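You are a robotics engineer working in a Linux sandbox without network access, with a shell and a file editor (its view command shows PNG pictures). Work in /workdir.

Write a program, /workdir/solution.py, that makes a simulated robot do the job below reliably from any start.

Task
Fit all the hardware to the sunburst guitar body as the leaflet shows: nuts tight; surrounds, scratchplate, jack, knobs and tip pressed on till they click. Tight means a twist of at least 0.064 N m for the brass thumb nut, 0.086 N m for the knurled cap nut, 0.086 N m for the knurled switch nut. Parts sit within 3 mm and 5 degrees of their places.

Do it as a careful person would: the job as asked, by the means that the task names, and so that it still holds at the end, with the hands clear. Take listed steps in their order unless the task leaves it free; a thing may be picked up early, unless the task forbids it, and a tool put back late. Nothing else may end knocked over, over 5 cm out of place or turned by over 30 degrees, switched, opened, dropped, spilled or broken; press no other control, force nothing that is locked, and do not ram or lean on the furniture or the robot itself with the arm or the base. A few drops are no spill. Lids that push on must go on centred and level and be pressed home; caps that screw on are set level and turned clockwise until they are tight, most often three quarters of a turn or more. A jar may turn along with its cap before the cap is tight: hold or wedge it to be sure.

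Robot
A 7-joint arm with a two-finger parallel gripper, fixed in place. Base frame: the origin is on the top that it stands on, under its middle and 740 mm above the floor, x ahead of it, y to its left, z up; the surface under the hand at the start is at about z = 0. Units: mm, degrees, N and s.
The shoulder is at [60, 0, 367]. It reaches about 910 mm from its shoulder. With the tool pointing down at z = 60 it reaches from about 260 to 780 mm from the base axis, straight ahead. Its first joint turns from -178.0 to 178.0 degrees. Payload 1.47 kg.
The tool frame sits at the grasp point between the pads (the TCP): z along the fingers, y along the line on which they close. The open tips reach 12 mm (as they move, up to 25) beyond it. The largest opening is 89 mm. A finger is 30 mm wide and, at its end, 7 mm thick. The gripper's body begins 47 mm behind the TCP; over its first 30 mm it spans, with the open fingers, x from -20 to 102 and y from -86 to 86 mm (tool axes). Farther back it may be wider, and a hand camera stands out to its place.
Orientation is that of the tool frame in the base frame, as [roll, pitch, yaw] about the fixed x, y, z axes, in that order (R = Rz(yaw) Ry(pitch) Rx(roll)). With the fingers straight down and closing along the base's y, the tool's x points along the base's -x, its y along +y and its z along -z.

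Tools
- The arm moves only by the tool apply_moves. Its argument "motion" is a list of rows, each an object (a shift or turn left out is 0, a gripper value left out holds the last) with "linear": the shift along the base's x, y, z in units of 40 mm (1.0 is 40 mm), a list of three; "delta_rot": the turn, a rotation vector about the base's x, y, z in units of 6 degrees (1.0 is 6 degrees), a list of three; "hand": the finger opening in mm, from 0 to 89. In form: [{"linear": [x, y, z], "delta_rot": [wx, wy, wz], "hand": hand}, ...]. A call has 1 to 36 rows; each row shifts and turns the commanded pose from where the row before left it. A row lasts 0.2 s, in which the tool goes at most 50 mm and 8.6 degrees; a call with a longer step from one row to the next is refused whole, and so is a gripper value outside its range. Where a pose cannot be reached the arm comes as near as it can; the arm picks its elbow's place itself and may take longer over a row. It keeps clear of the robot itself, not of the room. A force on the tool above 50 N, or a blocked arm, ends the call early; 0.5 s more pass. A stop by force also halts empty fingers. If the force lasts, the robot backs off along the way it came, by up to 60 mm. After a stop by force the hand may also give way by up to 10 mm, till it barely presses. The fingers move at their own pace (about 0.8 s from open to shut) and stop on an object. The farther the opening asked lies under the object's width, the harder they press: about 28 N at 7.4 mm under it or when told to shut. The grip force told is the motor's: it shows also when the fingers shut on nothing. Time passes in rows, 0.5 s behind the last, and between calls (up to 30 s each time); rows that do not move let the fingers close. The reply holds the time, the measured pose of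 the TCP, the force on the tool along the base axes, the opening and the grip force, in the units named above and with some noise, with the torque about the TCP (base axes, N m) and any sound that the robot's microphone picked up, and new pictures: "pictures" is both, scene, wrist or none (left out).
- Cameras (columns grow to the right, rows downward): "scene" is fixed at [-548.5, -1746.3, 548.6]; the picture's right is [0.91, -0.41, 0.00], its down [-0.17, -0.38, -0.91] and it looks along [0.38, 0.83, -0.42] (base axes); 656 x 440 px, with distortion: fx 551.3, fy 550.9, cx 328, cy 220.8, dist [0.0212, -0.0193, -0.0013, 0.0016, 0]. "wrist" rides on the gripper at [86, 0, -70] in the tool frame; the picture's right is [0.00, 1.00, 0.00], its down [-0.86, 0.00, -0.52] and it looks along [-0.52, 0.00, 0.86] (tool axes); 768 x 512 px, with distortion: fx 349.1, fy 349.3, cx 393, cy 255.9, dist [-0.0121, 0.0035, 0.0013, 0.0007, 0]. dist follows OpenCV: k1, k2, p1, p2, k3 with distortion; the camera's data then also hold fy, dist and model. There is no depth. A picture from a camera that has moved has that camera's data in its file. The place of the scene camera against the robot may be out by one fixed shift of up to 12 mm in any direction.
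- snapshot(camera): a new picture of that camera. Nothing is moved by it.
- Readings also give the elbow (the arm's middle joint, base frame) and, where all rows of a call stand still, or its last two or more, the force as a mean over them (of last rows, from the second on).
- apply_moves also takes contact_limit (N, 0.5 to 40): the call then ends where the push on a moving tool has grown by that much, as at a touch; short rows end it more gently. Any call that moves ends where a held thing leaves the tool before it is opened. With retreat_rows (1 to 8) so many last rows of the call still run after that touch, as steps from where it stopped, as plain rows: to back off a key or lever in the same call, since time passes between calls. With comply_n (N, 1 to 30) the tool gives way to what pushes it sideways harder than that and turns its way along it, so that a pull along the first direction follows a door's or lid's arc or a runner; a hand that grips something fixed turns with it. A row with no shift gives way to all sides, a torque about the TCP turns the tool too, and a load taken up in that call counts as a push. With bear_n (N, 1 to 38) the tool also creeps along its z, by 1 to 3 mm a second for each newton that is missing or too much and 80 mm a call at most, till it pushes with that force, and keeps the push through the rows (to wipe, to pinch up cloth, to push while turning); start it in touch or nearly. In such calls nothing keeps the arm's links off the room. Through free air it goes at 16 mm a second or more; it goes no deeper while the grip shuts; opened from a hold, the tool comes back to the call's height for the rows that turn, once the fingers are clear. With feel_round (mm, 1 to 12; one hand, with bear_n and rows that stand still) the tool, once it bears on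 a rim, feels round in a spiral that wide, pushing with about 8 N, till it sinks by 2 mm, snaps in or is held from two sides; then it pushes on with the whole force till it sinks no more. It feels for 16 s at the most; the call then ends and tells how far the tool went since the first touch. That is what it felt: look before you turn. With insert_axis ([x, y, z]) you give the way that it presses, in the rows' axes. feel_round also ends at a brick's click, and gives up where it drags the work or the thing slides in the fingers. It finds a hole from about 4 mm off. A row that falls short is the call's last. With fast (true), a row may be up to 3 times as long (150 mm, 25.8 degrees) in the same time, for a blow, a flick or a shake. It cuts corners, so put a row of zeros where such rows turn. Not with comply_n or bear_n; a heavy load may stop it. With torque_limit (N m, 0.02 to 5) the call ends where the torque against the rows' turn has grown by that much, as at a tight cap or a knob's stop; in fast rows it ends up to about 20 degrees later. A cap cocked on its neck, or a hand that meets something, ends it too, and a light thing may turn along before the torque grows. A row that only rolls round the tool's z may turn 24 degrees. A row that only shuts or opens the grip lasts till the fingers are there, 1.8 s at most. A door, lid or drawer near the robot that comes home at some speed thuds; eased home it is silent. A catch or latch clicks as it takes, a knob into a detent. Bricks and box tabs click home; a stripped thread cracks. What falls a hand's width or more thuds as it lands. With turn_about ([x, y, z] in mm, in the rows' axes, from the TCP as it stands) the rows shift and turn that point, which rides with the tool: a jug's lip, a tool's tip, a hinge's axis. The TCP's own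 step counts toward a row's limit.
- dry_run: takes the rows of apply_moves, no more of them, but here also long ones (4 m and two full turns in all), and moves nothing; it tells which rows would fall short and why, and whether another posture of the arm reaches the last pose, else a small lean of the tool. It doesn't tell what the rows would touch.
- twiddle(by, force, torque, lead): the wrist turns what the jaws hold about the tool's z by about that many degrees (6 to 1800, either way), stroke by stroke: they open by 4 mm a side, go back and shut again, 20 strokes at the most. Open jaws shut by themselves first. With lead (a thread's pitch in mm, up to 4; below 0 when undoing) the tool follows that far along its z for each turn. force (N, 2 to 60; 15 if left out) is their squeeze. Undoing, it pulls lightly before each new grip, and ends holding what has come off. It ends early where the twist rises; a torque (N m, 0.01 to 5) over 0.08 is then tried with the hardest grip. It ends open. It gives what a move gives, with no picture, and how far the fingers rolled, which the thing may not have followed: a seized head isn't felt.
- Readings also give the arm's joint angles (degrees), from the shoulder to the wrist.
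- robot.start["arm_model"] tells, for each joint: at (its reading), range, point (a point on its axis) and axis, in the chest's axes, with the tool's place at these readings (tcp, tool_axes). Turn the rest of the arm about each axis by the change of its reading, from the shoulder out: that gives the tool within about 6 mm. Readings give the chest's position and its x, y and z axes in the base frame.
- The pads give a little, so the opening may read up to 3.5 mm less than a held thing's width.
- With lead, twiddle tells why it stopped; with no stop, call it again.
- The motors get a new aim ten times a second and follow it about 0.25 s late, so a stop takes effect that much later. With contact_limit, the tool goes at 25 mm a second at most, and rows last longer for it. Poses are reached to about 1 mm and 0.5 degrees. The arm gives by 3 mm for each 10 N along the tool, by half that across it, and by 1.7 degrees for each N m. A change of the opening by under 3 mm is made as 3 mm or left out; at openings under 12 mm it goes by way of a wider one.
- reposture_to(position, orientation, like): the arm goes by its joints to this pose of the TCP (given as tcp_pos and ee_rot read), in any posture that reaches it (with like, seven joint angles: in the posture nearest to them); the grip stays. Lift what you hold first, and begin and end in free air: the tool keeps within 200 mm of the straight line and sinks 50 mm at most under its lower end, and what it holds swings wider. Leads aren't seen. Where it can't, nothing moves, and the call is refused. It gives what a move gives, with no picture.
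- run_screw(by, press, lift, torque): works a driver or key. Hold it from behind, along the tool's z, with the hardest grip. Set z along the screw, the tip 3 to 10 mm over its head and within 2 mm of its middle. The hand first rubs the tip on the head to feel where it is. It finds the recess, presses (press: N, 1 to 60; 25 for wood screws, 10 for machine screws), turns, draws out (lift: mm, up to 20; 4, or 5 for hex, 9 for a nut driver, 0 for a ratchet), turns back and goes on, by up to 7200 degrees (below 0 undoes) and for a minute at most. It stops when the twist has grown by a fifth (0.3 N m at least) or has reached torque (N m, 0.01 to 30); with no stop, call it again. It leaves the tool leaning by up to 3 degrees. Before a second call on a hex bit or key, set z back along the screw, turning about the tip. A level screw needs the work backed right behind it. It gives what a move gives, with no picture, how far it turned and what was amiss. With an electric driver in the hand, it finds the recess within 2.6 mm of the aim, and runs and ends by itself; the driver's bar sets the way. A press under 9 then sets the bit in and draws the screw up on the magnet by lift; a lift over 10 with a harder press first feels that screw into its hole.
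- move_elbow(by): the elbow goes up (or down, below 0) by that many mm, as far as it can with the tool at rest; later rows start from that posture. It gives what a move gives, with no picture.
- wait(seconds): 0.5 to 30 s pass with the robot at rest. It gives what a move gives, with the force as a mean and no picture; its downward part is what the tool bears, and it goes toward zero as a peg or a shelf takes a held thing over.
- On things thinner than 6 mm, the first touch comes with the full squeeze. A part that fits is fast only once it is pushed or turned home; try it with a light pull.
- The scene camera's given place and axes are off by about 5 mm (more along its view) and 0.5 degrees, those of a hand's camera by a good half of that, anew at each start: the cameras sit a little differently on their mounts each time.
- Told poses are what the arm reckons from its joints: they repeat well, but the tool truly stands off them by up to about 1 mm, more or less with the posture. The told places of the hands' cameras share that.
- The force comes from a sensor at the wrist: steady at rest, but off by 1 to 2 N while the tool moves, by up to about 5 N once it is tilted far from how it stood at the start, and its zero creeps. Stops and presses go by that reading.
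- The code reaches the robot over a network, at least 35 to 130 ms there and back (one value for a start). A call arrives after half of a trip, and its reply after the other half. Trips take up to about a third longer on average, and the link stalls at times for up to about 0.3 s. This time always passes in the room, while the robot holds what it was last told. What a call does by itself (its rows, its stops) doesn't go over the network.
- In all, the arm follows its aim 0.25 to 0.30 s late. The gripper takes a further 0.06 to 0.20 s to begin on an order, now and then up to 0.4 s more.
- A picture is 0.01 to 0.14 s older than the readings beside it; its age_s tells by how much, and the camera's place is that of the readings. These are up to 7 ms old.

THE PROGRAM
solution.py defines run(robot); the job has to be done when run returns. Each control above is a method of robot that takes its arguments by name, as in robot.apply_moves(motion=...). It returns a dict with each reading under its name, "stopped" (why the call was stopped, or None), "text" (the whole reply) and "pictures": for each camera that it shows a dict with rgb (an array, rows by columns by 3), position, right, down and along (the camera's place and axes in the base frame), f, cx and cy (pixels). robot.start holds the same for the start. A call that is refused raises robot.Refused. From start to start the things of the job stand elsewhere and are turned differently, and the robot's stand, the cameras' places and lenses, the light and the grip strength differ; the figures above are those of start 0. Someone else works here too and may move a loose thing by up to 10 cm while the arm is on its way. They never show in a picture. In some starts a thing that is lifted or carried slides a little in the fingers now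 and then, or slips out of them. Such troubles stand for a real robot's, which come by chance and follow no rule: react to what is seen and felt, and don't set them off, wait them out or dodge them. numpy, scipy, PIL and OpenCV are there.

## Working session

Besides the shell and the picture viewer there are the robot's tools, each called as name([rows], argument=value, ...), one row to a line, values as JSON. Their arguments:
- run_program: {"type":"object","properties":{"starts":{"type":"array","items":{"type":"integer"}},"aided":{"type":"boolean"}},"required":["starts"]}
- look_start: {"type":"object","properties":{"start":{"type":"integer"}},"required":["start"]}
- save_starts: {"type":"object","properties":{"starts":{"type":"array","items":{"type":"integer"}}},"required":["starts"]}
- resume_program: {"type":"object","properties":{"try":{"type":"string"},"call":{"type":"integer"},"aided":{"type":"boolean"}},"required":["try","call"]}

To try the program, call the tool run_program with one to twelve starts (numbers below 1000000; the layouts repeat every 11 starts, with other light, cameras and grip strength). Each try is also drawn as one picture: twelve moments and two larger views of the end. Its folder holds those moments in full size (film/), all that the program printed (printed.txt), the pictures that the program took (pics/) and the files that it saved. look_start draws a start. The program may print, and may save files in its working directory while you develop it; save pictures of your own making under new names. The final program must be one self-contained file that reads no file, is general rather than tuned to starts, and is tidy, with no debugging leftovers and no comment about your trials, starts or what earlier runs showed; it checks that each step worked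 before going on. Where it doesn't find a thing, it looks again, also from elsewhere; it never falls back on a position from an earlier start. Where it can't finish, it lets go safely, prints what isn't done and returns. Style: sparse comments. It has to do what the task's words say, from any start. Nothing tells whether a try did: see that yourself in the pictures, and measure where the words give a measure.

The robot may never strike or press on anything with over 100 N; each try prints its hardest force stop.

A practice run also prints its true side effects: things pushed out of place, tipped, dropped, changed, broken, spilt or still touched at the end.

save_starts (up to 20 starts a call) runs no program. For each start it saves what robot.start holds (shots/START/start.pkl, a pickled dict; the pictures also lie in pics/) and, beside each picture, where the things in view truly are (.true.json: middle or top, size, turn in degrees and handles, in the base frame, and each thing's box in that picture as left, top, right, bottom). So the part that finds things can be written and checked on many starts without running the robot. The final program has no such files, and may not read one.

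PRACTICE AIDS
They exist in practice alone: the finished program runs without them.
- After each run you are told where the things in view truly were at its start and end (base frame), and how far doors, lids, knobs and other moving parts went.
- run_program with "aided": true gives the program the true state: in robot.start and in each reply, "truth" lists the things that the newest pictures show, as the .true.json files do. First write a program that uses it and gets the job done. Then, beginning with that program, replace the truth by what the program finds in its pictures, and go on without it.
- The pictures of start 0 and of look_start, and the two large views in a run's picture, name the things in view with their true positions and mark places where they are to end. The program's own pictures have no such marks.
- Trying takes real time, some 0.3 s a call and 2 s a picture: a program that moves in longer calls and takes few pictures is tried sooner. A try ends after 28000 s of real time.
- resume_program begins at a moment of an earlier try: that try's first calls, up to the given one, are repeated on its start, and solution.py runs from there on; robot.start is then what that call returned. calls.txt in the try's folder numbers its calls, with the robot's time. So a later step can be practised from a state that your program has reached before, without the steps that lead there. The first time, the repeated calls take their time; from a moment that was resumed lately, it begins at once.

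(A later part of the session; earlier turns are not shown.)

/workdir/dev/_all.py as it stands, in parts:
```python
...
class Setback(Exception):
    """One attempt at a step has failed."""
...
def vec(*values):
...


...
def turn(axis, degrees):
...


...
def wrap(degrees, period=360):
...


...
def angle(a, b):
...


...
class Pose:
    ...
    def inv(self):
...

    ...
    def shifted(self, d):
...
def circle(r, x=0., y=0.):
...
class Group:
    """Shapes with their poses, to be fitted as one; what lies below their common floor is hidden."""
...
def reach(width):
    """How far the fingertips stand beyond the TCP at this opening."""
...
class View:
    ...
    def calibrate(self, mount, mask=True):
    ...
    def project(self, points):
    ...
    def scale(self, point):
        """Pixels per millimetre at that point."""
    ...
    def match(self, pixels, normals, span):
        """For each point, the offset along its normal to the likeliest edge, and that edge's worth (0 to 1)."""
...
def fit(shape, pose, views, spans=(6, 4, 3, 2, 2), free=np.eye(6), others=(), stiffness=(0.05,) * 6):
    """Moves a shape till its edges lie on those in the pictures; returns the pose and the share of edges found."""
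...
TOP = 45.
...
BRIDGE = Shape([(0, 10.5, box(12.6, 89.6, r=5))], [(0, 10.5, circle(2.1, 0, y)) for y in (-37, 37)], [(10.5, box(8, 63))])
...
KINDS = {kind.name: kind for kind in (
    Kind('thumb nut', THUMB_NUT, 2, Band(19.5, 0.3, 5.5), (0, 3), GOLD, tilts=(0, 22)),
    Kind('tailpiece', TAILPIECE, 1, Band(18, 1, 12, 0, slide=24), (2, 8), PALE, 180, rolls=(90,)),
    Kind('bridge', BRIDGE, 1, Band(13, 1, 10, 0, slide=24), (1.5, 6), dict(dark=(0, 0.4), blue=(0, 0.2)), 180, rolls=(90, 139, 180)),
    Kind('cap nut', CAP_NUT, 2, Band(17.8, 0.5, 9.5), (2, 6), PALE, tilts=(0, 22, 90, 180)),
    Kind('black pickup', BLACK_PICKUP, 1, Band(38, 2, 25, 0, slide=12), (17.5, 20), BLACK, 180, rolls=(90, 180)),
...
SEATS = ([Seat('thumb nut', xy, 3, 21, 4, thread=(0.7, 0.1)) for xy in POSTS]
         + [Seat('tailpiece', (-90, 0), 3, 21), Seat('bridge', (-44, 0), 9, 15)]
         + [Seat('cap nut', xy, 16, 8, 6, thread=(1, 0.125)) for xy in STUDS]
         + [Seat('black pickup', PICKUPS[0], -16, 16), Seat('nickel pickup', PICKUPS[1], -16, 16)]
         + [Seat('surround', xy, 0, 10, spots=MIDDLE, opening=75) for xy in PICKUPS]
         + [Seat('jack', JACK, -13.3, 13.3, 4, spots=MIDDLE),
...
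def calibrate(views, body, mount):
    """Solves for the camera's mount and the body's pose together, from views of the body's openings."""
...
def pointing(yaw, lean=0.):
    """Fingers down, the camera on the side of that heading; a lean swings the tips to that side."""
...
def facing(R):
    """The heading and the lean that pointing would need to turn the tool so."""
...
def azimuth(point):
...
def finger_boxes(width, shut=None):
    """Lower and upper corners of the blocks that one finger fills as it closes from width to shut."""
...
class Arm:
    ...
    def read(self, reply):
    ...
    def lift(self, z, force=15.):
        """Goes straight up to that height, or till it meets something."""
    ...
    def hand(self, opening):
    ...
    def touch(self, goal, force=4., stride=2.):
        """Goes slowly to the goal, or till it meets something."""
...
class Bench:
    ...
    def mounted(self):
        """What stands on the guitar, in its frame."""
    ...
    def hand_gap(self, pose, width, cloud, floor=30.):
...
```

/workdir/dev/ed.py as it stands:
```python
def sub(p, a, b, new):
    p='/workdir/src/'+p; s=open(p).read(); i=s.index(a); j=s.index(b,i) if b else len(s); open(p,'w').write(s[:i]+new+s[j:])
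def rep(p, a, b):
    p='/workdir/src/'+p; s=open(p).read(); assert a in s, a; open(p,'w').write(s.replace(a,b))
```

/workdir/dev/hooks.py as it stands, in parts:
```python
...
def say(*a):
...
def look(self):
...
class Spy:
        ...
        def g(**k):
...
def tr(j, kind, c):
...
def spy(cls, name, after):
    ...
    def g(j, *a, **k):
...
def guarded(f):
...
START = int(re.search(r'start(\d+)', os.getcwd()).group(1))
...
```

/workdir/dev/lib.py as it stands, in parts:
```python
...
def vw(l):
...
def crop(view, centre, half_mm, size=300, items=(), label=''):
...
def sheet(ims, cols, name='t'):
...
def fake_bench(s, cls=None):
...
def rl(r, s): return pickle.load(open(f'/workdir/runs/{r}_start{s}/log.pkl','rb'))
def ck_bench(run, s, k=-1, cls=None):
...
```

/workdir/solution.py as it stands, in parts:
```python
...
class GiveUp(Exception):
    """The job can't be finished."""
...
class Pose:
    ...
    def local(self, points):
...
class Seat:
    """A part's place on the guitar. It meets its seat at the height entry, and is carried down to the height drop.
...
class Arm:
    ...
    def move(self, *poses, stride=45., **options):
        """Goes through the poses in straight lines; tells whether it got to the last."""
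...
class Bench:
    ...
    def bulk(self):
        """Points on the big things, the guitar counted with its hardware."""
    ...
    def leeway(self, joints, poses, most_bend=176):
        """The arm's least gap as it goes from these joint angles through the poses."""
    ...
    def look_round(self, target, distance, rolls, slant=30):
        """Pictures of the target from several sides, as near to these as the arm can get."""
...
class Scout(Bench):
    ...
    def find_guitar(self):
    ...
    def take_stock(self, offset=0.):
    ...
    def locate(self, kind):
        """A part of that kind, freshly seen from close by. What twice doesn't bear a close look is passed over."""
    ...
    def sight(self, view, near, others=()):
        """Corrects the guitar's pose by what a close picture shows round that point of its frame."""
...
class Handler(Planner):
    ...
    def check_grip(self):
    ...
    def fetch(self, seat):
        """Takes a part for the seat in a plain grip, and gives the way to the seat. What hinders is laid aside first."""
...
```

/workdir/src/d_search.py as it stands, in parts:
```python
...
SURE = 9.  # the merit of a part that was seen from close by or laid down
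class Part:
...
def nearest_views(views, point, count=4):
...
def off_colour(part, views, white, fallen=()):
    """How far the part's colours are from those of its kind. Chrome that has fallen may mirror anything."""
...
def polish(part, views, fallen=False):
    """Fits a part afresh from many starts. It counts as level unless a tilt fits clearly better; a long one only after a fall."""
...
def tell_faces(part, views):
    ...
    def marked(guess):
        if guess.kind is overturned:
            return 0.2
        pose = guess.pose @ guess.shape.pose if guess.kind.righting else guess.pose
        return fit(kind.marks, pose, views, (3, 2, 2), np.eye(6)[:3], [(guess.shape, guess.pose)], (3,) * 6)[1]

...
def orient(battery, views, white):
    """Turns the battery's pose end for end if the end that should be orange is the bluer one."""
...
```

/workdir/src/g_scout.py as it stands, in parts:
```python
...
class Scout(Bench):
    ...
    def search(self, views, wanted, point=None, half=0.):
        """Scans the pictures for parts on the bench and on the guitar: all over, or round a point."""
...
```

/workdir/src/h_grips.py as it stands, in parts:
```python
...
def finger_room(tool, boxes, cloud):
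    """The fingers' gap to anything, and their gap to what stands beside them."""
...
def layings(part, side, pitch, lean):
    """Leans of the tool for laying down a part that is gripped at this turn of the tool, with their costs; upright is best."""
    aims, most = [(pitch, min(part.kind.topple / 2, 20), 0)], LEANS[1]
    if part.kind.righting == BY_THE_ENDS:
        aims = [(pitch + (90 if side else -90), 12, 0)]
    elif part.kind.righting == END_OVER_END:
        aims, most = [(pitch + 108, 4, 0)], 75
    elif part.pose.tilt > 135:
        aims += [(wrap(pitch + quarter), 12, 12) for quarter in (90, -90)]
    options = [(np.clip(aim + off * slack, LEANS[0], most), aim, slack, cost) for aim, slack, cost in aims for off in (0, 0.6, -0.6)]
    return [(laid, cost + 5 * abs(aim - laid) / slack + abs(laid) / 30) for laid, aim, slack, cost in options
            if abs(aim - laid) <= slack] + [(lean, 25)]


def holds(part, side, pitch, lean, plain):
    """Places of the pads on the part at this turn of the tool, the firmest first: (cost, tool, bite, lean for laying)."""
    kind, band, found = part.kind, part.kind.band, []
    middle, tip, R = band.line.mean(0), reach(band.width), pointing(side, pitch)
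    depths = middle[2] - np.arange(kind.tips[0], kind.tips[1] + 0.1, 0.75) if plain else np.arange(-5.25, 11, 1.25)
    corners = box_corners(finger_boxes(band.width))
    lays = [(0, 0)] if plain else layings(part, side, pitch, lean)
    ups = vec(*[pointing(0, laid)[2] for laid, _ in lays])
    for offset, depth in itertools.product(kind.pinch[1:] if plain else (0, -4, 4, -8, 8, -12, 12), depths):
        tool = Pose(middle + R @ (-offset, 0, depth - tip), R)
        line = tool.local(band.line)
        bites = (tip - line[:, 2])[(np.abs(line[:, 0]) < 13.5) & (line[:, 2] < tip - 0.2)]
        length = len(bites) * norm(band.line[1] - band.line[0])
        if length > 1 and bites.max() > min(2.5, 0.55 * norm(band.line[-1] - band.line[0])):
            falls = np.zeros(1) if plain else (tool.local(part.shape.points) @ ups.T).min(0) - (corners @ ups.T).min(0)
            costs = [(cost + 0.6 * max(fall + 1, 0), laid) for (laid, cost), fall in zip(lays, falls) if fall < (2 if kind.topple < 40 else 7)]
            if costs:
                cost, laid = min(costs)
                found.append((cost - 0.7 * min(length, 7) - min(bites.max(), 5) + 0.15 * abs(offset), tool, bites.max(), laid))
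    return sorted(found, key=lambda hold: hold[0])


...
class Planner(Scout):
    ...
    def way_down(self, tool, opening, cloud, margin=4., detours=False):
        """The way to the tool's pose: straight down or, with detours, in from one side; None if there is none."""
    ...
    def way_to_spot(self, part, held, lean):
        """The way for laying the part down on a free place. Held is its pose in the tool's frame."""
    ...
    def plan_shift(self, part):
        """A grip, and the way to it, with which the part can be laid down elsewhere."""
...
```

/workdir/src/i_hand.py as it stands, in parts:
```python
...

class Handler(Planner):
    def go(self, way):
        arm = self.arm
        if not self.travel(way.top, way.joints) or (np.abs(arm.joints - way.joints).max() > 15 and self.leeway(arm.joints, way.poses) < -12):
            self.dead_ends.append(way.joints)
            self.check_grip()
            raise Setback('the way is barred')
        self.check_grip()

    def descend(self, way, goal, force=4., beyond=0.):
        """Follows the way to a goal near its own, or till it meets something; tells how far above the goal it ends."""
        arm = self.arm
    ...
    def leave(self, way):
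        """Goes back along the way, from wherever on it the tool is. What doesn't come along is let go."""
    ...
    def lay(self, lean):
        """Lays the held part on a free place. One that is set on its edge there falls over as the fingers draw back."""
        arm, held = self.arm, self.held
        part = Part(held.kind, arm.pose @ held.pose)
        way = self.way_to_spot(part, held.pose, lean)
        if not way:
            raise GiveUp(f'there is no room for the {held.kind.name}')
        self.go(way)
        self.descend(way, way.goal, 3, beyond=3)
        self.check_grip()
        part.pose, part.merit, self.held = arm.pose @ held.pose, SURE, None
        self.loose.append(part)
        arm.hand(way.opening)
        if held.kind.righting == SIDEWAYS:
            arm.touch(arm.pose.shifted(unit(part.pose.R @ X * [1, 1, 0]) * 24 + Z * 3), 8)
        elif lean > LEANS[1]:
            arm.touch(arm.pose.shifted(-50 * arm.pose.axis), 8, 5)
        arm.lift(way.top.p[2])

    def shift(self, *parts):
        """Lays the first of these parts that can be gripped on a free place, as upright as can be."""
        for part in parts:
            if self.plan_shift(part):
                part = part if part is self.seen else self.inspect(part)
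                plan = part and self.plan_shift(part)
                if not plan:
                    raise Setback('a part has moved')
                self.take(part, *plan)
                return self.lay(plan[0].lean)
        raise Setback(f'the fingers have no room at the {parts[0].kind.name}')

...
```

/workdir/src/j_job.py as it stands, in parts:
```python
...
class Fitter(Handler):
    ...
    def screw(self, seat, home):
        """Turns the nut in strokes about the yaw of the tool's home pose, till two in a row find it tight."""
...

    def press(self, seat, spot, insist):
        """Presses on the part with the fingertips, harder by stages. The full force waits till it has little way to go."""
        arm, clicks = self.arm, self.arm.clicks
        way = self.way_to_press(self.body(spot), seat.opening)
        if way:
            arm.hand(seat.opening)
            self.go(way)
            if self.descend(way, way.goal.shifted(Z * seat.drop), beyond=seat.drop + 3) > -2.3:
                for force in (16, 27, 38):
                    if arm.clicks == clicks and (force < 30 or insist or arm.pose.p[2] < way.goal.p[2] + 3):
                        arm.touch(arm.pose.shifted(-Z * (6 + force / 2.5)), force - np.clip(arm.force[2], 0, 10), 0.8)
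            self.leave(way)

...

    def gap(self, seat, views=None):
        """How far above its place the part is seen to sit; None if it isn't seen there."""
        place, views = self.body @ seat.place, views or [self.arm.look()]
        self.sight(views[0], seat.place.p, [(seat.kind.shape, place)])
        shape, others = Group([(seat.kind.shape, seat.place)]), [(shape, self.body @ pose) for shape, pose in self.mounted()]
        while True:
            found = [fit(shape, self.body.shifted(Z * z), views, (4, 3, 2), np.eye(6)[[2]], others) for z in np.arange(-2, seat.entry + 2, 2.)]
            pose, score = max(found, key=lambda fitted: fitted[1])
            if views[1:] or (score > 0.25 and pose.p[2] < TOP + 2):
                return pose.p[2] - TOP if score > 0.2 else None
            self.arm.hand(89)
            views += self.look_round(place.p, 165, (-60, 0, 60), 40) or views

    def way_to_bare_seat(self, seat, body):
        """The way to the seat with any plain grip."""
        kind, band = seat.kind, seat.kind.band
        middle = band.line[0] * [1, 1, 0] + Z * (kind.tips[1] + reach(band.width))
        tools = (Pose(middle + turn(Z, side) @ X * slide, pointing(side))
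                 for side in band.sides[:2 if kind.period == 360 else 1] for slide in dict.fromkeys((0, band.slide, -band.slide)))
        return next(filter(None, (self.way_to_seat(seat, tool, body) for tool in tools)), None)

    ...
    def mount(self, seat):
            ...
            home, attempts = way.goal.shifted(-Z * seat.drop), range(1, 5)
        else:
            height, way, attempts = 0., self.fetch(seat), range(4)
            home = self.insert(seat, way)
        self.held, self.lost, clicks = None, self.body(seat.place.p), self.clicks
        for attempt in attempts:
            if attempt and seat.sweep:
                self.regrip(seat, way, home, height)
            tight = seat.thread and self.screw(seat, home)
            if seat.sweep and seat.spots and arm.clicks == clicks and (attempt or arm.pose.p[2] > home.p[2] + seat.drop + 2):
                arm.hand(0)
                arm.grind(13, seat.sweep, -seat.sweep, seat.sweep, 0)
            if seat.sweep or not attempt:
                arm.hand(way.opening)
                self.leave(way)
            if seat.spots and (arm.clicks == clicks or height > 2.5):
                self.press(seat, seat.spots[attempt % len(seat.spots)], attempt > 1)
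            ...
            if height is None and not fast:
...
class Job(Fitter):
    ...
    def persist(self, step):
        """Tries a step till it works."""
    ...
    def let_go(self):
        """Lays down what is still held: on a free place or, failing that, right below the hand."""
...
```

```bash
cd /workdir; cat > /tmp/v8.py <<'E'
exec(open('/workdir/dev/lib.py').read())
K=KINDS['bridge']; ims=[]
for run,s,i in (('035',50,64),('035',50,68),('035',50,78),('035',50,94),('035',50,101),('035',47,89),('035',47,105),('034',42,69),('034',42,141),('033',11,37),('035',44,59),('035',45,72),('035',45,76),('035',51,62)):
    L=rl(run,s); j=ck_bench(run,s,0); V=[vw(e) for e in L[i-2:i+1]]
    l=[l for l in open(f'/workdir/runs/{run}_start{s}/out.txt') if l.startswith(f'  inspect v{i} ')][0]
    c=j.frame(np.array(l.split('[')[1].split(']')[0].split(),float)); j.body=Pose(*L[i]['body']); j.loose=[]; j.fallen=[K]
    p=j.search(V,[K],c,24)[0]; out=[]
    for form in (K,K.toppled[-1]):
        R=turn(Z,p.pose.yaw); g=polish(Part(form,Pose(p.centre-R@form.shape.centre,R)),V,True); out+= [g.score,g.foot]
        if form is K: out.append(fit(K.marks,g.pose,V,(3,2,2),np.eye(6)[:3],[(g.shape,g.pose)],(3,)*6)[1])
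    print(s,i,np.round(out,2))
    if s==50 and i>66: ims+=[crop(v,p.centre,50,330) for v in V]
sheet(ims,6)
E
OMP_NUM_THREADS=1 python3 /tmp/v8.py
```

```text
50 64 [ 0.77 -0.75  0.86  0.74 -3.58]
50 68 [ 0.7  -0.97  0.83  0.63 -3.65]
50 78 [ 0.58  2.48  0.03  0.79 -0.2 ]
50 94 [ 0.58 55.97  0.29  0.77 53.22]
50 101 [ 0.58  1.88  0.42  0.77 -0.78]
47 89 [ 0.65  0.53  0.81  0.62 -2.39]
47 105 [ 0.75  0.41  0.87  0.69 -2.44]
42 69 [ 0.56 -0.73  0.76  0.48 -3.73]
42 141 [ 0.72  0.5   0.8   0.68 -2.17]
11 37 [ 0.71 -1.55  0.9   0.55 -2.32]
44 59 [ 0.75 -0.75  0.89  0.55 -1.59]
45 72 [ 0.67  0.12  0.71  0.65 -2.69]
45 76 [ 0.64  0.02  0.7   0.62 -2.81]
51 62 [ 0.7   0.05  0.85  0.62 -2.8 ]
```

View /workdir/pics/t.jpg

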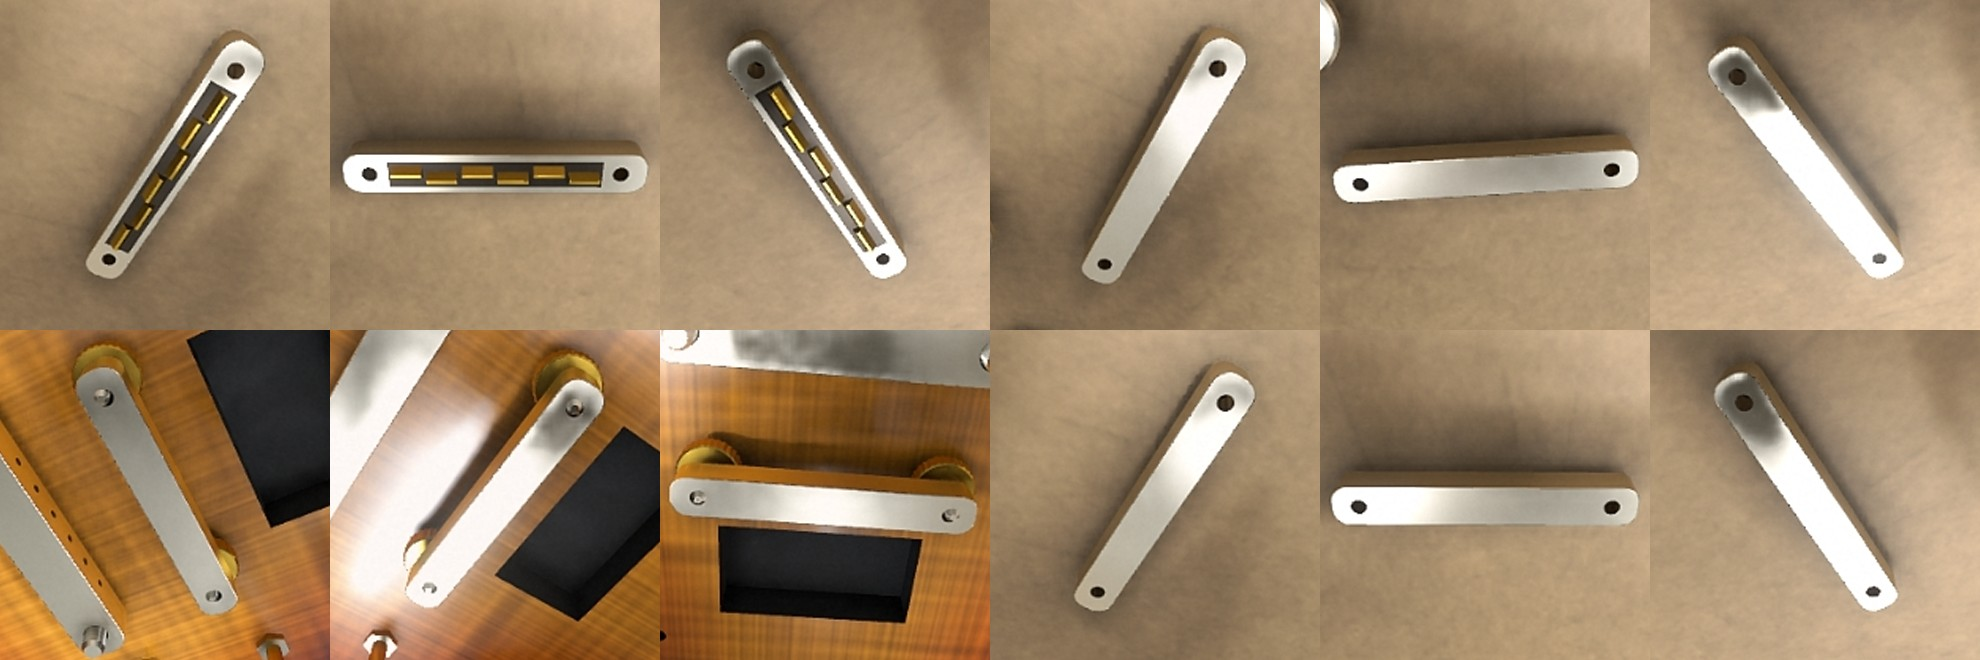

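```bash
cd /workdir; cat > /tmp/e5.py <<'E'
exec(open('/workdir/dev/ed.py').read())
rep('d_search.py',"            return 0.2\n","            return 0.55 if kind.shape is BRIDGE else 0.2\n")
rep('h_grips.py','''    elif part.pose.tilt > 135:
''','''    elif part.pose.tilt > 135 and part.kind.two_faced:
        aims, most = [(wrap(pitch + way), 4, 0) for way in (108, -108)], 75
    elif part.pose.tilt > 135:
''')
rep('h_grips.py',"if fall < (2 if kind.topple < 40 else 7)]","if fall < drop]")
rep('h_grips.py',"    lays = [(0, 0)] if plain else layings(part, side, pitch, lean)\n","    lays = [(0, 0)] if plain else layings(part, side, pitch, lean)\n    drop = 11 if kind.two_faced and part.pose.tilt > 135 else 2 if kind.topple < 40 else 7\n")
rep('j_job.py','''    def press(self, seat''','''    def reject(self, seat, way):
        """A nut that turns without end and comes off at a light pull is the wrong way up. It is laid aside as such."""
        arm, kind = self.arm, seat.kind
        arm.hand(kind.band.width - 8)
        nut = arm.pose.inv() @ Pose((*arm.pose.p[:2], TOP + seat.place.p[2] + kind.shape.high[2]), turn(Y, 180))
        if abs(arm.width - kind.band.width) < 3.5 and arm.touch(arm.pose.shifted(Z * 8), 3):
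            self.held, self.tried, self.lost = Part(kind, nut), None, None
            self.fallen.append(kind)
            self.leave(way)
            self.lay(0)
            raise Setback(f'the {kind.name} does not take the thread')

    def press(self, seat''')
rep('j_job.py','''            tight = seat.thread and self.screw(seat, home)
''','''            tight = seat.thread and self.screw(seat, home)
            if seat.thread and seat.kind.two_faced and not tight:
                self.reject(seat, way)
''')
rep('i_hand.py','''    def shift(self, *parts):
''','''    def nudge(self, part):
        """Draws a part a little way toward the open under the shut fingertips; tells whether there was a way to do so."""
        arm, skin, cloud = self.arm, part.skin, self.cloud(part.centre, 330, part)
        top, standing = skin[skin[:, 2] > skin[:, 2].max() - 1.5].mean(0), cKDTree(cloud[cloud[:, 2] > part.foot + 2, :2])

        def room(step):
            return sum(np.minimum(standing.query(skin[::5, :2] + step[:2] * share)[0], 12).mean() for share in (0.25, 0.5, 0.75, 1))

        steps = sorted((turn(Z, side) @ X * 40 for side in range(0, 360, 30)), key=room, reverse=True)
        for step, roll in itertools.product(steps[self.nudges % 3:], (0, 45, -45, 90, -90)):
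            start = Pose(top + Z * reach(0), pointing(azimuth(top) + roll))
            way = (all(finger_room(start.shifted(step * share / 4), finger_boxes(0), cloud)[0] > 2 for share in range(5))
                   and self.hand_gap(start.shifted(step), 0, cloud, -20) > 4 and self.way_down(start, 0, cloud))
            if way:
                self.nudges, self.lost = self.nudges + 1, part.centre
                self.loose.remove(part)
                self.fallen.append(part.kind.upright)
                arm.hand(0)
                self.go(way)
                self.descend(way, start, 2, beyond=3)
                arm.touch(arm.pose.shifted(step - Z * 1.5), 9)
                arm.lift(way.top.p[2])
                return True
        return False

    def shift(self, *parts):
''')
rep('i_hand.py','''        raise Setback(f'the fingers have no room at the {parts[0].kind.name}')''','''        self.nudge(parts[0])
        raise Setback(f'the fingers have no room at the {parts[0].kind.name}')''')
rep('i_hand.py',"under the shut fingertips; tells whether there was a way to do so.","under the shut fingertips.")
rep('i_hand.py','''                arm.lift(way.top.p[2])
                return True
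        return False
''','''                return arm.lift(way.top.p[2])
''')
rep('i_hand.py','''class Handler(Planner):
''','''class Handler(Planner):
    nudges = 0

''')
E
python3 /tmp/e5.py; grep -h 'screw False' runs/03[2-5]_start*/out.txt | wc -l; grep -c 'screw False' runs/03[2-5]_start*/out.txt | grep -v ':0'
cat > /tmp/t6.py <<'E'
exec(open('/workdir/dev/lib.py').read())
j=fake_bench(0,Job); j.loose=[]
for name,tilt in (('thumb nut',180),('switch nut',180),('thumb nut',90),('switch nut',90),('jack',60),('gold knob',133),('tip',158),('washer',90)):
  for at,side in (((450,-250),0),((300,200),100)):
    K=KINDS[name]; p=Part(K,Pose(R=turn(Z,side)@turn(Y,tilt))); p.pose=p.pose.shifted(j.frame(vec(*at,0))-p.centre*[1,1,0]-Z*p.foot); j.loose=[p]; j.sought=K
    t=time.time(); r=j.plan_shift(p)
    if not r: print(name,tilt,'NONE'); continue
    g,w=r; w2=j.way_to_spot(p,g.tool.inv(),g.lean); q=Part(K,w2.goal@g.tool.inv())
    print(name,tilt,f'lean {facing(w.goal.R)[1]:.0f}>{g.lean:.0f} bite {g.bite:.1f} cost {g.cost:.1f} held',g.tool.inv()(K.shape.centre),f'end tilt {q.pose.tilt:.0f} fall {q.foot:.1f} {time.time()-t:.0f}s')
E
OMP_NUM_THREADS=1 python3 /tmp/t6.py
```

```text
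11
runs/035_start53/out.txt:11
thumb nut 180 lean 0>72 bite 4.8 cost -4.4 held [-8.   -0.02 22.74] end tilt 108 fall 0.0 2s
thumb nut 180 lean 0>72 bite 4.8 cost -4.5 held [-8.01 -0.02 22.74] end tilt 108 fall 0.0 2s
switch nut 180 lean 0>72 bite 5.8 cost -5.3 held [-8.   -0.   22.69] end tilt 108 fall 0.0 2s
switch nut 180 lean 0>72 bite 5.8 cost -5.3 held [-8.   -0.   22.69] end tilt 108 fall 0.0 2s
thumb nut 90 lean -5>70 bite 5.0 cost 1.3 held [-12.    -0.    20.22] end tilt 15 fall 0.0 1s
thumb nut 90 lean 0>70 bite 3.5 cost 7.6 held [-12.     0.01  21.47] end tilt 20 fall 0.0 1s
switch nut 90 lean -10>70 bite 5.4 cost -0.1 held [-8.05  0.   20.25] end tilt 10 fall 2.8 1s
switch nut 90 lean 0>70 bite 3.5 cost 6.1 held [-8.05  0.   21.49] end tilt 20 fall 0.9 1s
jack 60 lean -20>40 bite 5.9 cost -4.0 held [-2.92  0.   23.6 ] end tilt 0 fall -0.0 1s
jack 60 lean 11>70 bite 5.3 cost 0.4 held [-8.28 -0.   21.67] end tilt 0 fall -0.0 1s
gold knob 133 lean -3>-3 bite 5.3 cost 16.4 held [ 0.21  0.   24.04] end tilt 133 fall 0.0 0s
gold knob 133 lean 3>3 bite 5.3 cost 16.0 held [-0.21 -0.   24.04] end tilt 133 fall 0.0 0s
tip 158 lean 68>0 bite 4.8 cost 7.2 held [-9.25 -0.   20.16] end tilt 90 fall -0.0 1s
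tip 158 lean 1>70 bite 7.2 cost 9.4 held [-11.57  -0.    22.59] end tilt 90 fall -0.0 1s
washer 90 lean -20>70 bite 5.2 cost 1.5 held [-12.28  -0.    19.92] end tilt 0 fall 2.9 1s
washer 90 lean -5>70 bite 4.9 cost 6.1 held [-12.3   -0.    19.84] end tilt 15 fall 0.0 1s
```

```bash
cd /workdir; python3 - <<'E'
exec(open('/workdir/dev/ed.py').read())
rep('h_grips.py',"for way in (108, -108)], 75","for way in (72, -72)], 75")
rep('h_grips.py',"    elif part.pose.tilt > 135:\n","    elif part.pose.tilt > 115:\n")
E
sed -i "s/for name,tilt in .*/for name,tilt in (('thumb nut',180),('switch nut',180),('gold knob',133)):/" /tmp/t6.py; OMP_NUM_THREADS=1 python3 /tmp/t6.py
```

```text
thumb nut 180 lean 0>0 bite 4.8 cost 17.2 held [-0.   -0.02 22.74] end tilt 180 fall 0.0 1s
thumb nut 180 lean 0>0 bite 4.8 cost 17.1 held [-0.01 -0.02 22.74] end tilt 180 fall 0.0 1s
switch nut 180 lean 0>0 bite 5.8 cost 16.1 held [ 0.    0.   22.69] end tilt 180 fall 0.0 1s
switch nut 180 lean 0>0 bite 5.8 cost 16.1 held [ 0.    0.   22.69] end tilt 180 fall 0.0 1s
gold knob 133 lean -23>20 bite 5.8 cost 4.8 held [ 0.24  0.   21.46] end tilt 90 fall -0.0 0s
gold knob 133 lean 14>-30 bite 5.6 cost 6.5 held [-0.23 -0.01 22.75] end tilt 90 fall 0.0 0s
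```

```bash
cd /workdir; python3 - <<'E'
exec(open('/workdir/dev/ed.py').read())
rep('h_grips.py',"    drop = 11 if kind.two_faced and part.pose.tilt > 135 else 2 if kind.topple < 40 else 7\n","""    offsets, drop = (0, -4, 4, -8, 8, -12, 12), 2 if kind.topple < 40 else 7
    if kind.two_faced and part.pose.tilt > 135:
        offsets, drop = offsets + (-13, -14), 11
""")
rep('h_grips.py',"if plain else (0, -4, 4, -8, 8, -12, 12), depths","if plain else offsets, depths")
E
OMP_NUM_THREADS=1 python3 /tmp/t6.py | head -4
```

```text
thumb nut 180 lean 70>-34 bite 4.4 cost 11.7 held [-13.99  -0.01  21.51] end tilt 76 fall 9.0 1s
thumb nut 180 lean 70>-34 bite 4.4 cost 11.5 held [-14.    -0.02  21.5 ] end tilt 76 fall 9.0 1s
switch nut 180 lean 70>-34 bite 4.7 cost 9.4 held [-12.95   0.    21.48] end tilt 76 fall 8.3 1s
switch nut 180 lean 70>-34 bite 4.7 cost 9.3 held [-12.95  -0.    21.48] end tilt 76 fall 8.3 1s
```

```bash
cd /workdir; cat > /tmp/v9.py <<'E'
exec(open('/workdir/dev/lib.py').read())
K=KINDS['battery']; ims=[]; SETS=[]
for r in sorted(glob.glob('/workdir/runs/03[245]_start*')):
    if not os.path.exists(r+'/log.pkl') or not os.path.exists(r+'/ck.pkl'): continue
    run,s=r.split('/')[-1].split('_start'); s=int(s); ls=[l for l in open(r+'/out.txt') if re.match(r'  inspect v\d+ battery  \[',l)]
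    if not ls: continue
    L=rl(run,s); j=ck_bench(run,s,0)
    for l in ls:
        i=int(l.split()[1][1:]); V=[vw(e) for e in L[i-2:i+1]]; c=j.frame(np.array(l.split('[')[1].split(']')[0].split(),float)); j.loose=[]; j.body=Pose(*L[i]['body'])
        F=j.search(V,[K],c,24)
        if not F: continue
        p=polish(F[0],V); orient(p,V,j.white); end=p.pose(vec(22,0,8))
        a=[angle(v.pose.p-end,p.pose.R@X) for v in V]; v=V[np.argmin(a)]
        if min(a)<72:
            im=crop(v,end,20,260,label=f"{s} {l.split()[-1]} a{min(a):.0f}"); px=(v.project(p.pose(vec(24,10,8)))-v.project(end))*130/(20*v.scale(end))+130
            cv2.circle(im,tuple(px.astype(int)),3,(0,255,0),-1); ims.append(im); SETS.append((s,l.split()[-1],p.pose.p,p.pose.R,[e for e in L[i-2:i+1]]))
pickle.dump(SETS,open('/tmp/batt.pkl','wb')); sheet(ims[:18],6)
E
OMP_NUM_THREADS=1 python3 /tmp/v9.py
```

```text
(no output)
```

View /workdir/pics/t.jpg

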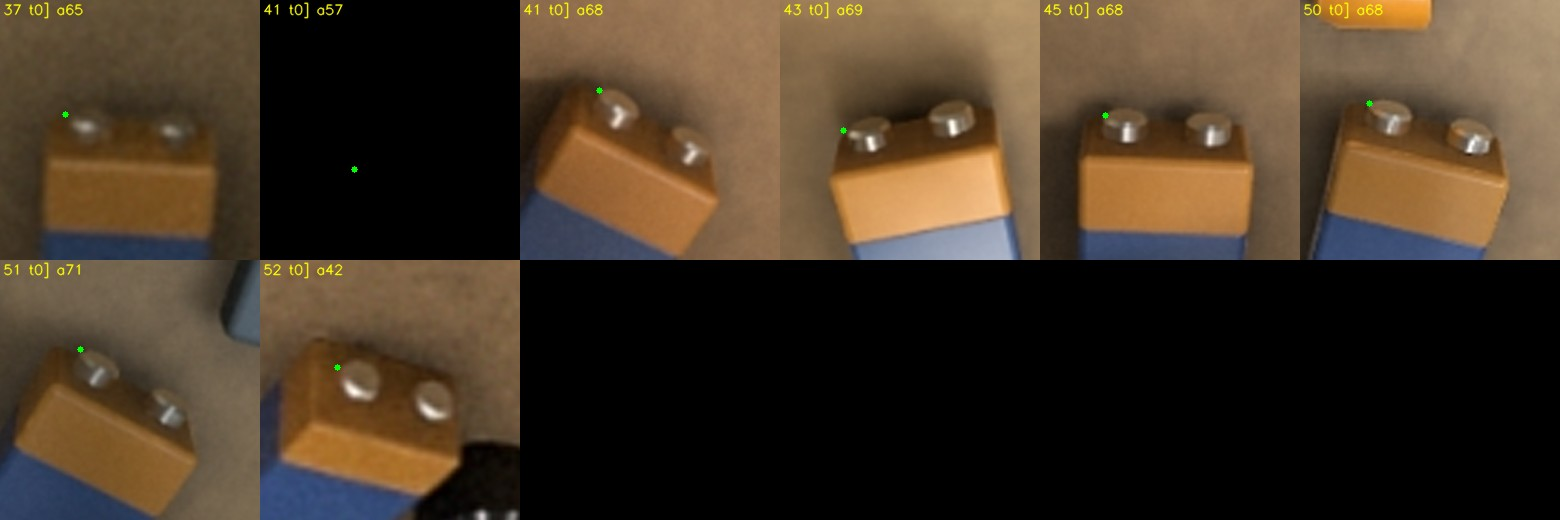

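```bash
cd /workdir; cat > /tmp/v10.py <<'E'
exec(open('/workdir/dev/lib.py').read())
res={}
for run,s in (('035',44),('035',45),('035',51),('034',37),('034',38),('034',43)):
    L=rl(run,s); j=ck_bench(run,s,0); V0=[vw(e) for e in L[2:8]]
    for v in V0: v.calibrate(j.arm.mount)
    for n,seat in enumerate(SEATS):
        E=[e for e in L if e['tag']=='gap' and e['n']==n][-1:]
        if not E: continue
        a=off_colour(Part(seat.kind,Pose(*E[0]['body'])@seat.place),[vw(e) for e in E],j.white)
        b=off_colour(Part(seat.kind,j.body@seat.place),V0,j.white)
        res.setdefault(seat.kind.name,[]).append((a,b))
for k,v in res.items(): v=np.array(v); print(f'{k:14s} there {np.sort(v[:,0])[-3:]} empty {np.sort(v[:,1])[:3]}')
E
OMP_NUM_THREADS=1 python3 /tmp/v10.py
```

```text
thumb nut      there [0. 0. 0.] empty [0.   0.   0.02]
tailpiece      there [0. 0. 0.] empty [0.46 0.47 0.49]
bridge         there [0. 0. 0.] empty [0. 0. 0.]
cap nut        there [0.06 0.06 0.09] empty [0.18 0.2  0.2 ]
black pickup   there [0.1  0.13 0.18] empty [0.04 0.05 0.08]
nickel pickup  there [0.02 0.07 0.14] empty [0.16 0.19 0.2 ]
surround       there [0.   0.   0.07] empty [0.3  0.33 0.35]
jack           there [0. 0. 0.] empty [0.07 0.13 0.18]
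battery        there [0. 0. 0.] empty [0.19 0.2  0.2 ]
scratchplate   there [0. 0. 0.] empty [0.1  0.13 0.21]
washer         there [0. 0. 0.] empty [0.43 0.45 0.48]
switch nut     there [0. 0. 0.] empty [0. 0. 0.]
gold knob      there [0.28 0.28 0.32] empty [0.39 0.4  0.41]
black knob     there [0.2  0.23 0.26] empty [0.25 0.27 0.28]
tip            there [0. 0. 0.] empty [0.3  0.3  0.34]
```

```bash
cd /workdir; cat > /tmp/v11.py <<'E'
exec(open('/workdir/dev/lib.py').read())
res={}
for run,s in (('035',44),('035',45),('035',51),('034',37),('034',38),('034',43)):
    L=rl(run,s); j=ck_bench(run,s,0); A=[vw(e) for e in L if e['tag'] in ('gap','spot_guitar') and e['body']]
    for v in A: v.pose=v.body.inv()@v.pose
    for n,seat in enumerate(SEATS):
        out=[]
        for there in (1,0):
            V=nearest_views([v for v in A if (n<v.l['n']+(v.l['tag']=='gap')<=n+2 if there else v.l['n']+(v.l['tag']=='gap')<=n)],seat.place.p,3)
            if not V: out+=[np.nan]*3; continue
            j.fitted=SEATS[:n]; shape=Group([(seat.kind.shape,seat.place)])
            pose,sc=max([fit(shape,Pose(Z*z),V,(4,3,2),np.eye(6)[[2]],j.mounted()) for z in np.arange(-2,seat.entry+2,2.)],key=lambda f:f[1])
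            out+=[sc,pose.p[2],off_colour(Part(seat.kind,pose@seat.place),V,j.white)]
        res.setdefault(seat.kind.name,[]).append(out)
for k,v in res.items():
    v=np.array(v); e=v[np.argsort(-np.nan_to_num(v[:,3]))[:3]]; print(f'{k:14s} there {np.sort(v[:,0])[:3]} empty',*[f'{a:.2f}@{b:.0f}c{c:.2f}' for a,b,c in e[:,3:]])
E
OMP_NUM_THREADS=1 python3 /tmp/v11.py
```

```text
thumb nut      there [0.31 0.35 0.38] empty 0.19@7c0.29 0.19@7c0.02 0.18@8c0.03
tailpiece      there [0.47 0.56 0.64] empty 0.16@-1c0.42 0.14@-0c0.32 0.14@-1c0.30
bridge         there [0.44 0.57 0.64] empty 0.14@10c0.00 0.13@9c0.00 0.13@7c0.00
cap nut        there [0.4  0.41 0.47] empty 0.17@-2c0.00 0.17@2c0.00 0.17@-2c0.00
black pickup   there [0.52 0.54 0.55] empty 0.16@9c0.10 0.15@13c0.16 0.15@17c0.17
nickel pickup  there [0.24 0.32 0.32] empty 0.16@9c0.30 0.15@2c0.34 0.15@7c0.43
surround       there [0.37 0.38 0.38] empty 0.21@8c0.37 0.20@-1c0.65 0.20@-1c0.53
jack           there [0.3  0.35 0.4 ] empty 0.23@-4c0.06 0.19@-4c0.06 0.18@-4c0.03
battery        there [0.24 0.26 0.28] empty 0.35@-2c0.19 0.34@-2c0.19 0.33@-3c0.20
scratchplate   there [0.34 0.37 0.45] empty 0.19@4c0.09 0.18@4c0.25 0.18@3c0.17
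washer         there [0.34 0.35 0.4 ] empty 0.17@7c0.58 0.17@1c0.35 0.15@14c0.35
switch nut     there [0.24 0.24 0.28] empty 0.25@-2c0.00 0.25@-3c0.00 0.24@-2c0.06
gold knob      there [0.44 0.47 0.47] empty 0.15@4c0.52 0.14@6c0.51 0.13@8c0.47
black knob     there [0.37 0.41 0.47] empty 0.13@4c0.33 0.12@0c0.20 0.12@4c0.26
tip            there [0.18 0.19 0.27] empty 0.19@-3c0.58 0.18@-4c0.70 0.17@-4c0.58
```

```bash
cd /workdir; cat > /tmp/e6.py <<'E'
exec(open('/workdir/dev/ed.py').read())
sub('j_job.py','    def gap(self','    def way_to_bare_seat','''    def gap(self, seat, doubtful=False):
        """How far above its place the part is seen to sit; None if it isn't seen there. In doubt its colours count too."""
        views = [self.arm.look()] * (not doubtful)
        place, shape = self.body @ seat.place, Group([(seat.kind.shape, seat.place)])
        while True:
            if doubtful or not views:
                self.arm.hand(89)
                views += self.look_round(place.p, 165, (-60, 0, 60), 40) or [self.arm.look()]
''')
E
cat > /tmp/e6.py <<'E'
exec(open('/workdir/dev/ed.py').read())
sub('j_job.py','    def gap(self','    def way_to_bare_seat','''    def look_at_seat(self, seat):
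        self.arm.hand(89)
        return self.look_round(self.body(seat.place.p), 165, (-60, 0, 60), 40) or [self.arm.look()]

    def gap(self, seat, doubtful=False):
        """How far above its place the part is seen to sit; None if it isn't seen there. In doubt its colours count too."""
        views = self.look_at_seat(seat) if doubtful else [self.arm.look()]
        self.sight(views[0], seat.place.p, [(seat.kind.shape, self.body @ seat.place)])
        shape, others = Group([(seat.kind.shape, seat.place)]), [(shape, self.body @ pose) for shape, pose in self.mounted()]
        while True:
            found = [fit(shape, self.body.shifted(Z * z), views, (4, 3, 2), np.eye(6)[[2]], others) for z in np.arange(-2, seat.entry + 2, 2.)]
            pose, score = max(found, key=lambda fitted: fitted[1])
            if doubtful:
                score -= min(off_colour(Part(seat.kind, pose @ seat.place), views, self.white), 0.15) + 0.1 * (pose.p[2] < TOP - 4)
            if views[1:] or (score > 0.25 and pose.p[2] < TOP + 2):
                return pose.p[2] - TOP if score > 0.2 else None
            views += self.look_at_seat(seat)

''')
rep('j_job.py','''            self.arm.hand(89)
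            way = self.way_to_bare_seat(seat, self.body)
            height = self.gap(seat, self.look_round(self.body(seat.place.p), 165, (-60, 0, 60), 40))
''','''            height, way = self.gap(seat, True), self.way_to_bare_seat(seat, self.body)
''')
E
python3 /tmp/e6.py
cat >> dev/hooks.py <<'E'
spy(Fitter, 'reject', lambda j, r, *a: 'stays')
spy(Handler, 'nudge', lambda j, r, p: f'{p.kind.name} {j.nudges} at {j.frame.local(p.centre)}')
spy(Scout, 'add_missing', lambda j, r: ' '.join(f'{p.kind.name}{j.frame.local(p.centre).round()}m{p.merit:.1f}' for p in j.loose if p.kind.upright in j.fallen and p.merit != SURE))
E
cat > dev/x15.py <<'E'
import random
RNG = random.Random(START)
def dropper(j):
    a = j.arm; j.left = None
    def drop():
        j.left = None; here = a.pose; w = j.held.kind.band.width; d = turn(Z, RNG.uniform(0, 360)) @ X
        there = Pose(here.p + d * RNG.uniform(5, 30) + Z * 10, turn(turn(Z, RNG.uniform(0, 360)) @ X, RNG.uniform(10, 32)) @ here.R)
        if j.hand_gap(there, w + 20, j.bulk()) < 15 or j.leeway(a.joints, [there]) < 0: there = here.shifted(Z * 4)
        rows = a.rows(here, [there]); rows[-1]['hand'] = min(w + 20, 89)
        a.read(a.robot.apply_moves(motion=rows + [{}])); a.hand(w - 8); a.move(here); a.stalls += 1
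        say('  INJECTED drop', j.held.kind.name, j.frame.local(here.p), a.width)
    jump = a.jump
    def g(*p):
        r = jump(*p)
        if j.left and j.held and r:
            j.left -= 1
            if j.left == 0: drop(); return False
        return r
    a.jump = g
    return drop
def drill(j):
    drop = dropper(j); j.find_guitar(); j.take_stock()
    for name in NAMES:
        if time.time() - T0 > 2700: break
        seat = Seat(name, (RNG.choice((-40, 45, 120)), RNG.choice((-40, 0, 40))), 25, 0); todo = [1]
        def step():
            say('==', name, f't{j.arm.reply["time"]:.0f} real {time.time() - T0:.0f}')
            if time.time() - T0 > 3200: raise GiveUp('time')
            way = j.fetch(seat); j.arm.look()
            say('  GOT', name, tr(j, seat.kind, j.arm.pose(j.held.centre)))
            if todo:
                todo.pop(); j.left = RNG.randint(1, 6); j.go(way); drop(); j.check_grip()
            j.lay(0)
        try: j.persist(step); say('  OK', name)
        except GiveUp as e: say('  !! SKIP', name, e); j.let_go()
def flips(j):
    j.find_guitar(); j.take_stock()
    while len(j.fitted) < len(SEATS) and time.time() - T0 < 2700:
        kind = SEATS[len(j.fitted)].kind
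        if kind.name != 'washer':
            def spoil():
                part = j.locate(kind); j.sought = kind
                if part.pose.tilt > 1: j.shift(part); part = j.locate(kind)
                j.fallen.append(kind); part.pose = part.pose @ Pose(2 * kind.shape.centre, turn(Y, 180)); say('  SPOIL', kind.name)
            j.persist(spoil)
        try: j.persist(j.fit_next)
        except GiveUp as e: say('  !! SKIP', e); j.let_go(); j.fitted.append(SEATS[len(j.fitted)])
ALL = ['jack', 'bridge', 'cap nut', 'black pickup', 'gold knob', 'tailpiece', 'surround', 'jack', 'tip', 'nickel pickup', 'bridge', 'battery', 'scratchplate', 'black knob', 'cap nut', 'surround', 'switch nut', 'thumb nut']
k = 3 * (START % 6); NAMES = ALL[k:] + ALL[:k]
if START in (55, 58): Job.work = flips; SEATS[:] = [SEATS[0], SEATS[13], SEATS[14], SEATS[1]]
else: Job.work = drill
run = guarded(run)
E
python3 dev/build.py dev/x15.py; rm -rf dev/src_036; cp -r src dev/src_036; python3 -m pyflakes solution.py 2>/dev/null | head; export OMP_NUM_THREADS=1; (timeout 500 python3 -u dev/t_travel.py 0 2>&1 | tail -3) & (timeout 500 python3 -u dev/t_travel.py 7 2>&1 | tail -3); wait
```

```text
0 31s DRAG battery -110 | gold knob t0 0>0 | NOPRESS scratchplate | switch nut t23 -23>0 | DRAG gold knob -0 | black knob t0 -10>-10 | tip t88 -8>70
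7 33s Stailpiece~22 | spot~-23 | tailpiece t0 sk24 -10>-10 | bridge t0 -20>-20 | surround t0 0>0 | DRAG battery -60 | NOPRESS scratchplate | gold knob t19 9>-10 | Sgold knob~37 | gold knob t88 48>-28 | tip t90 70>-10
```

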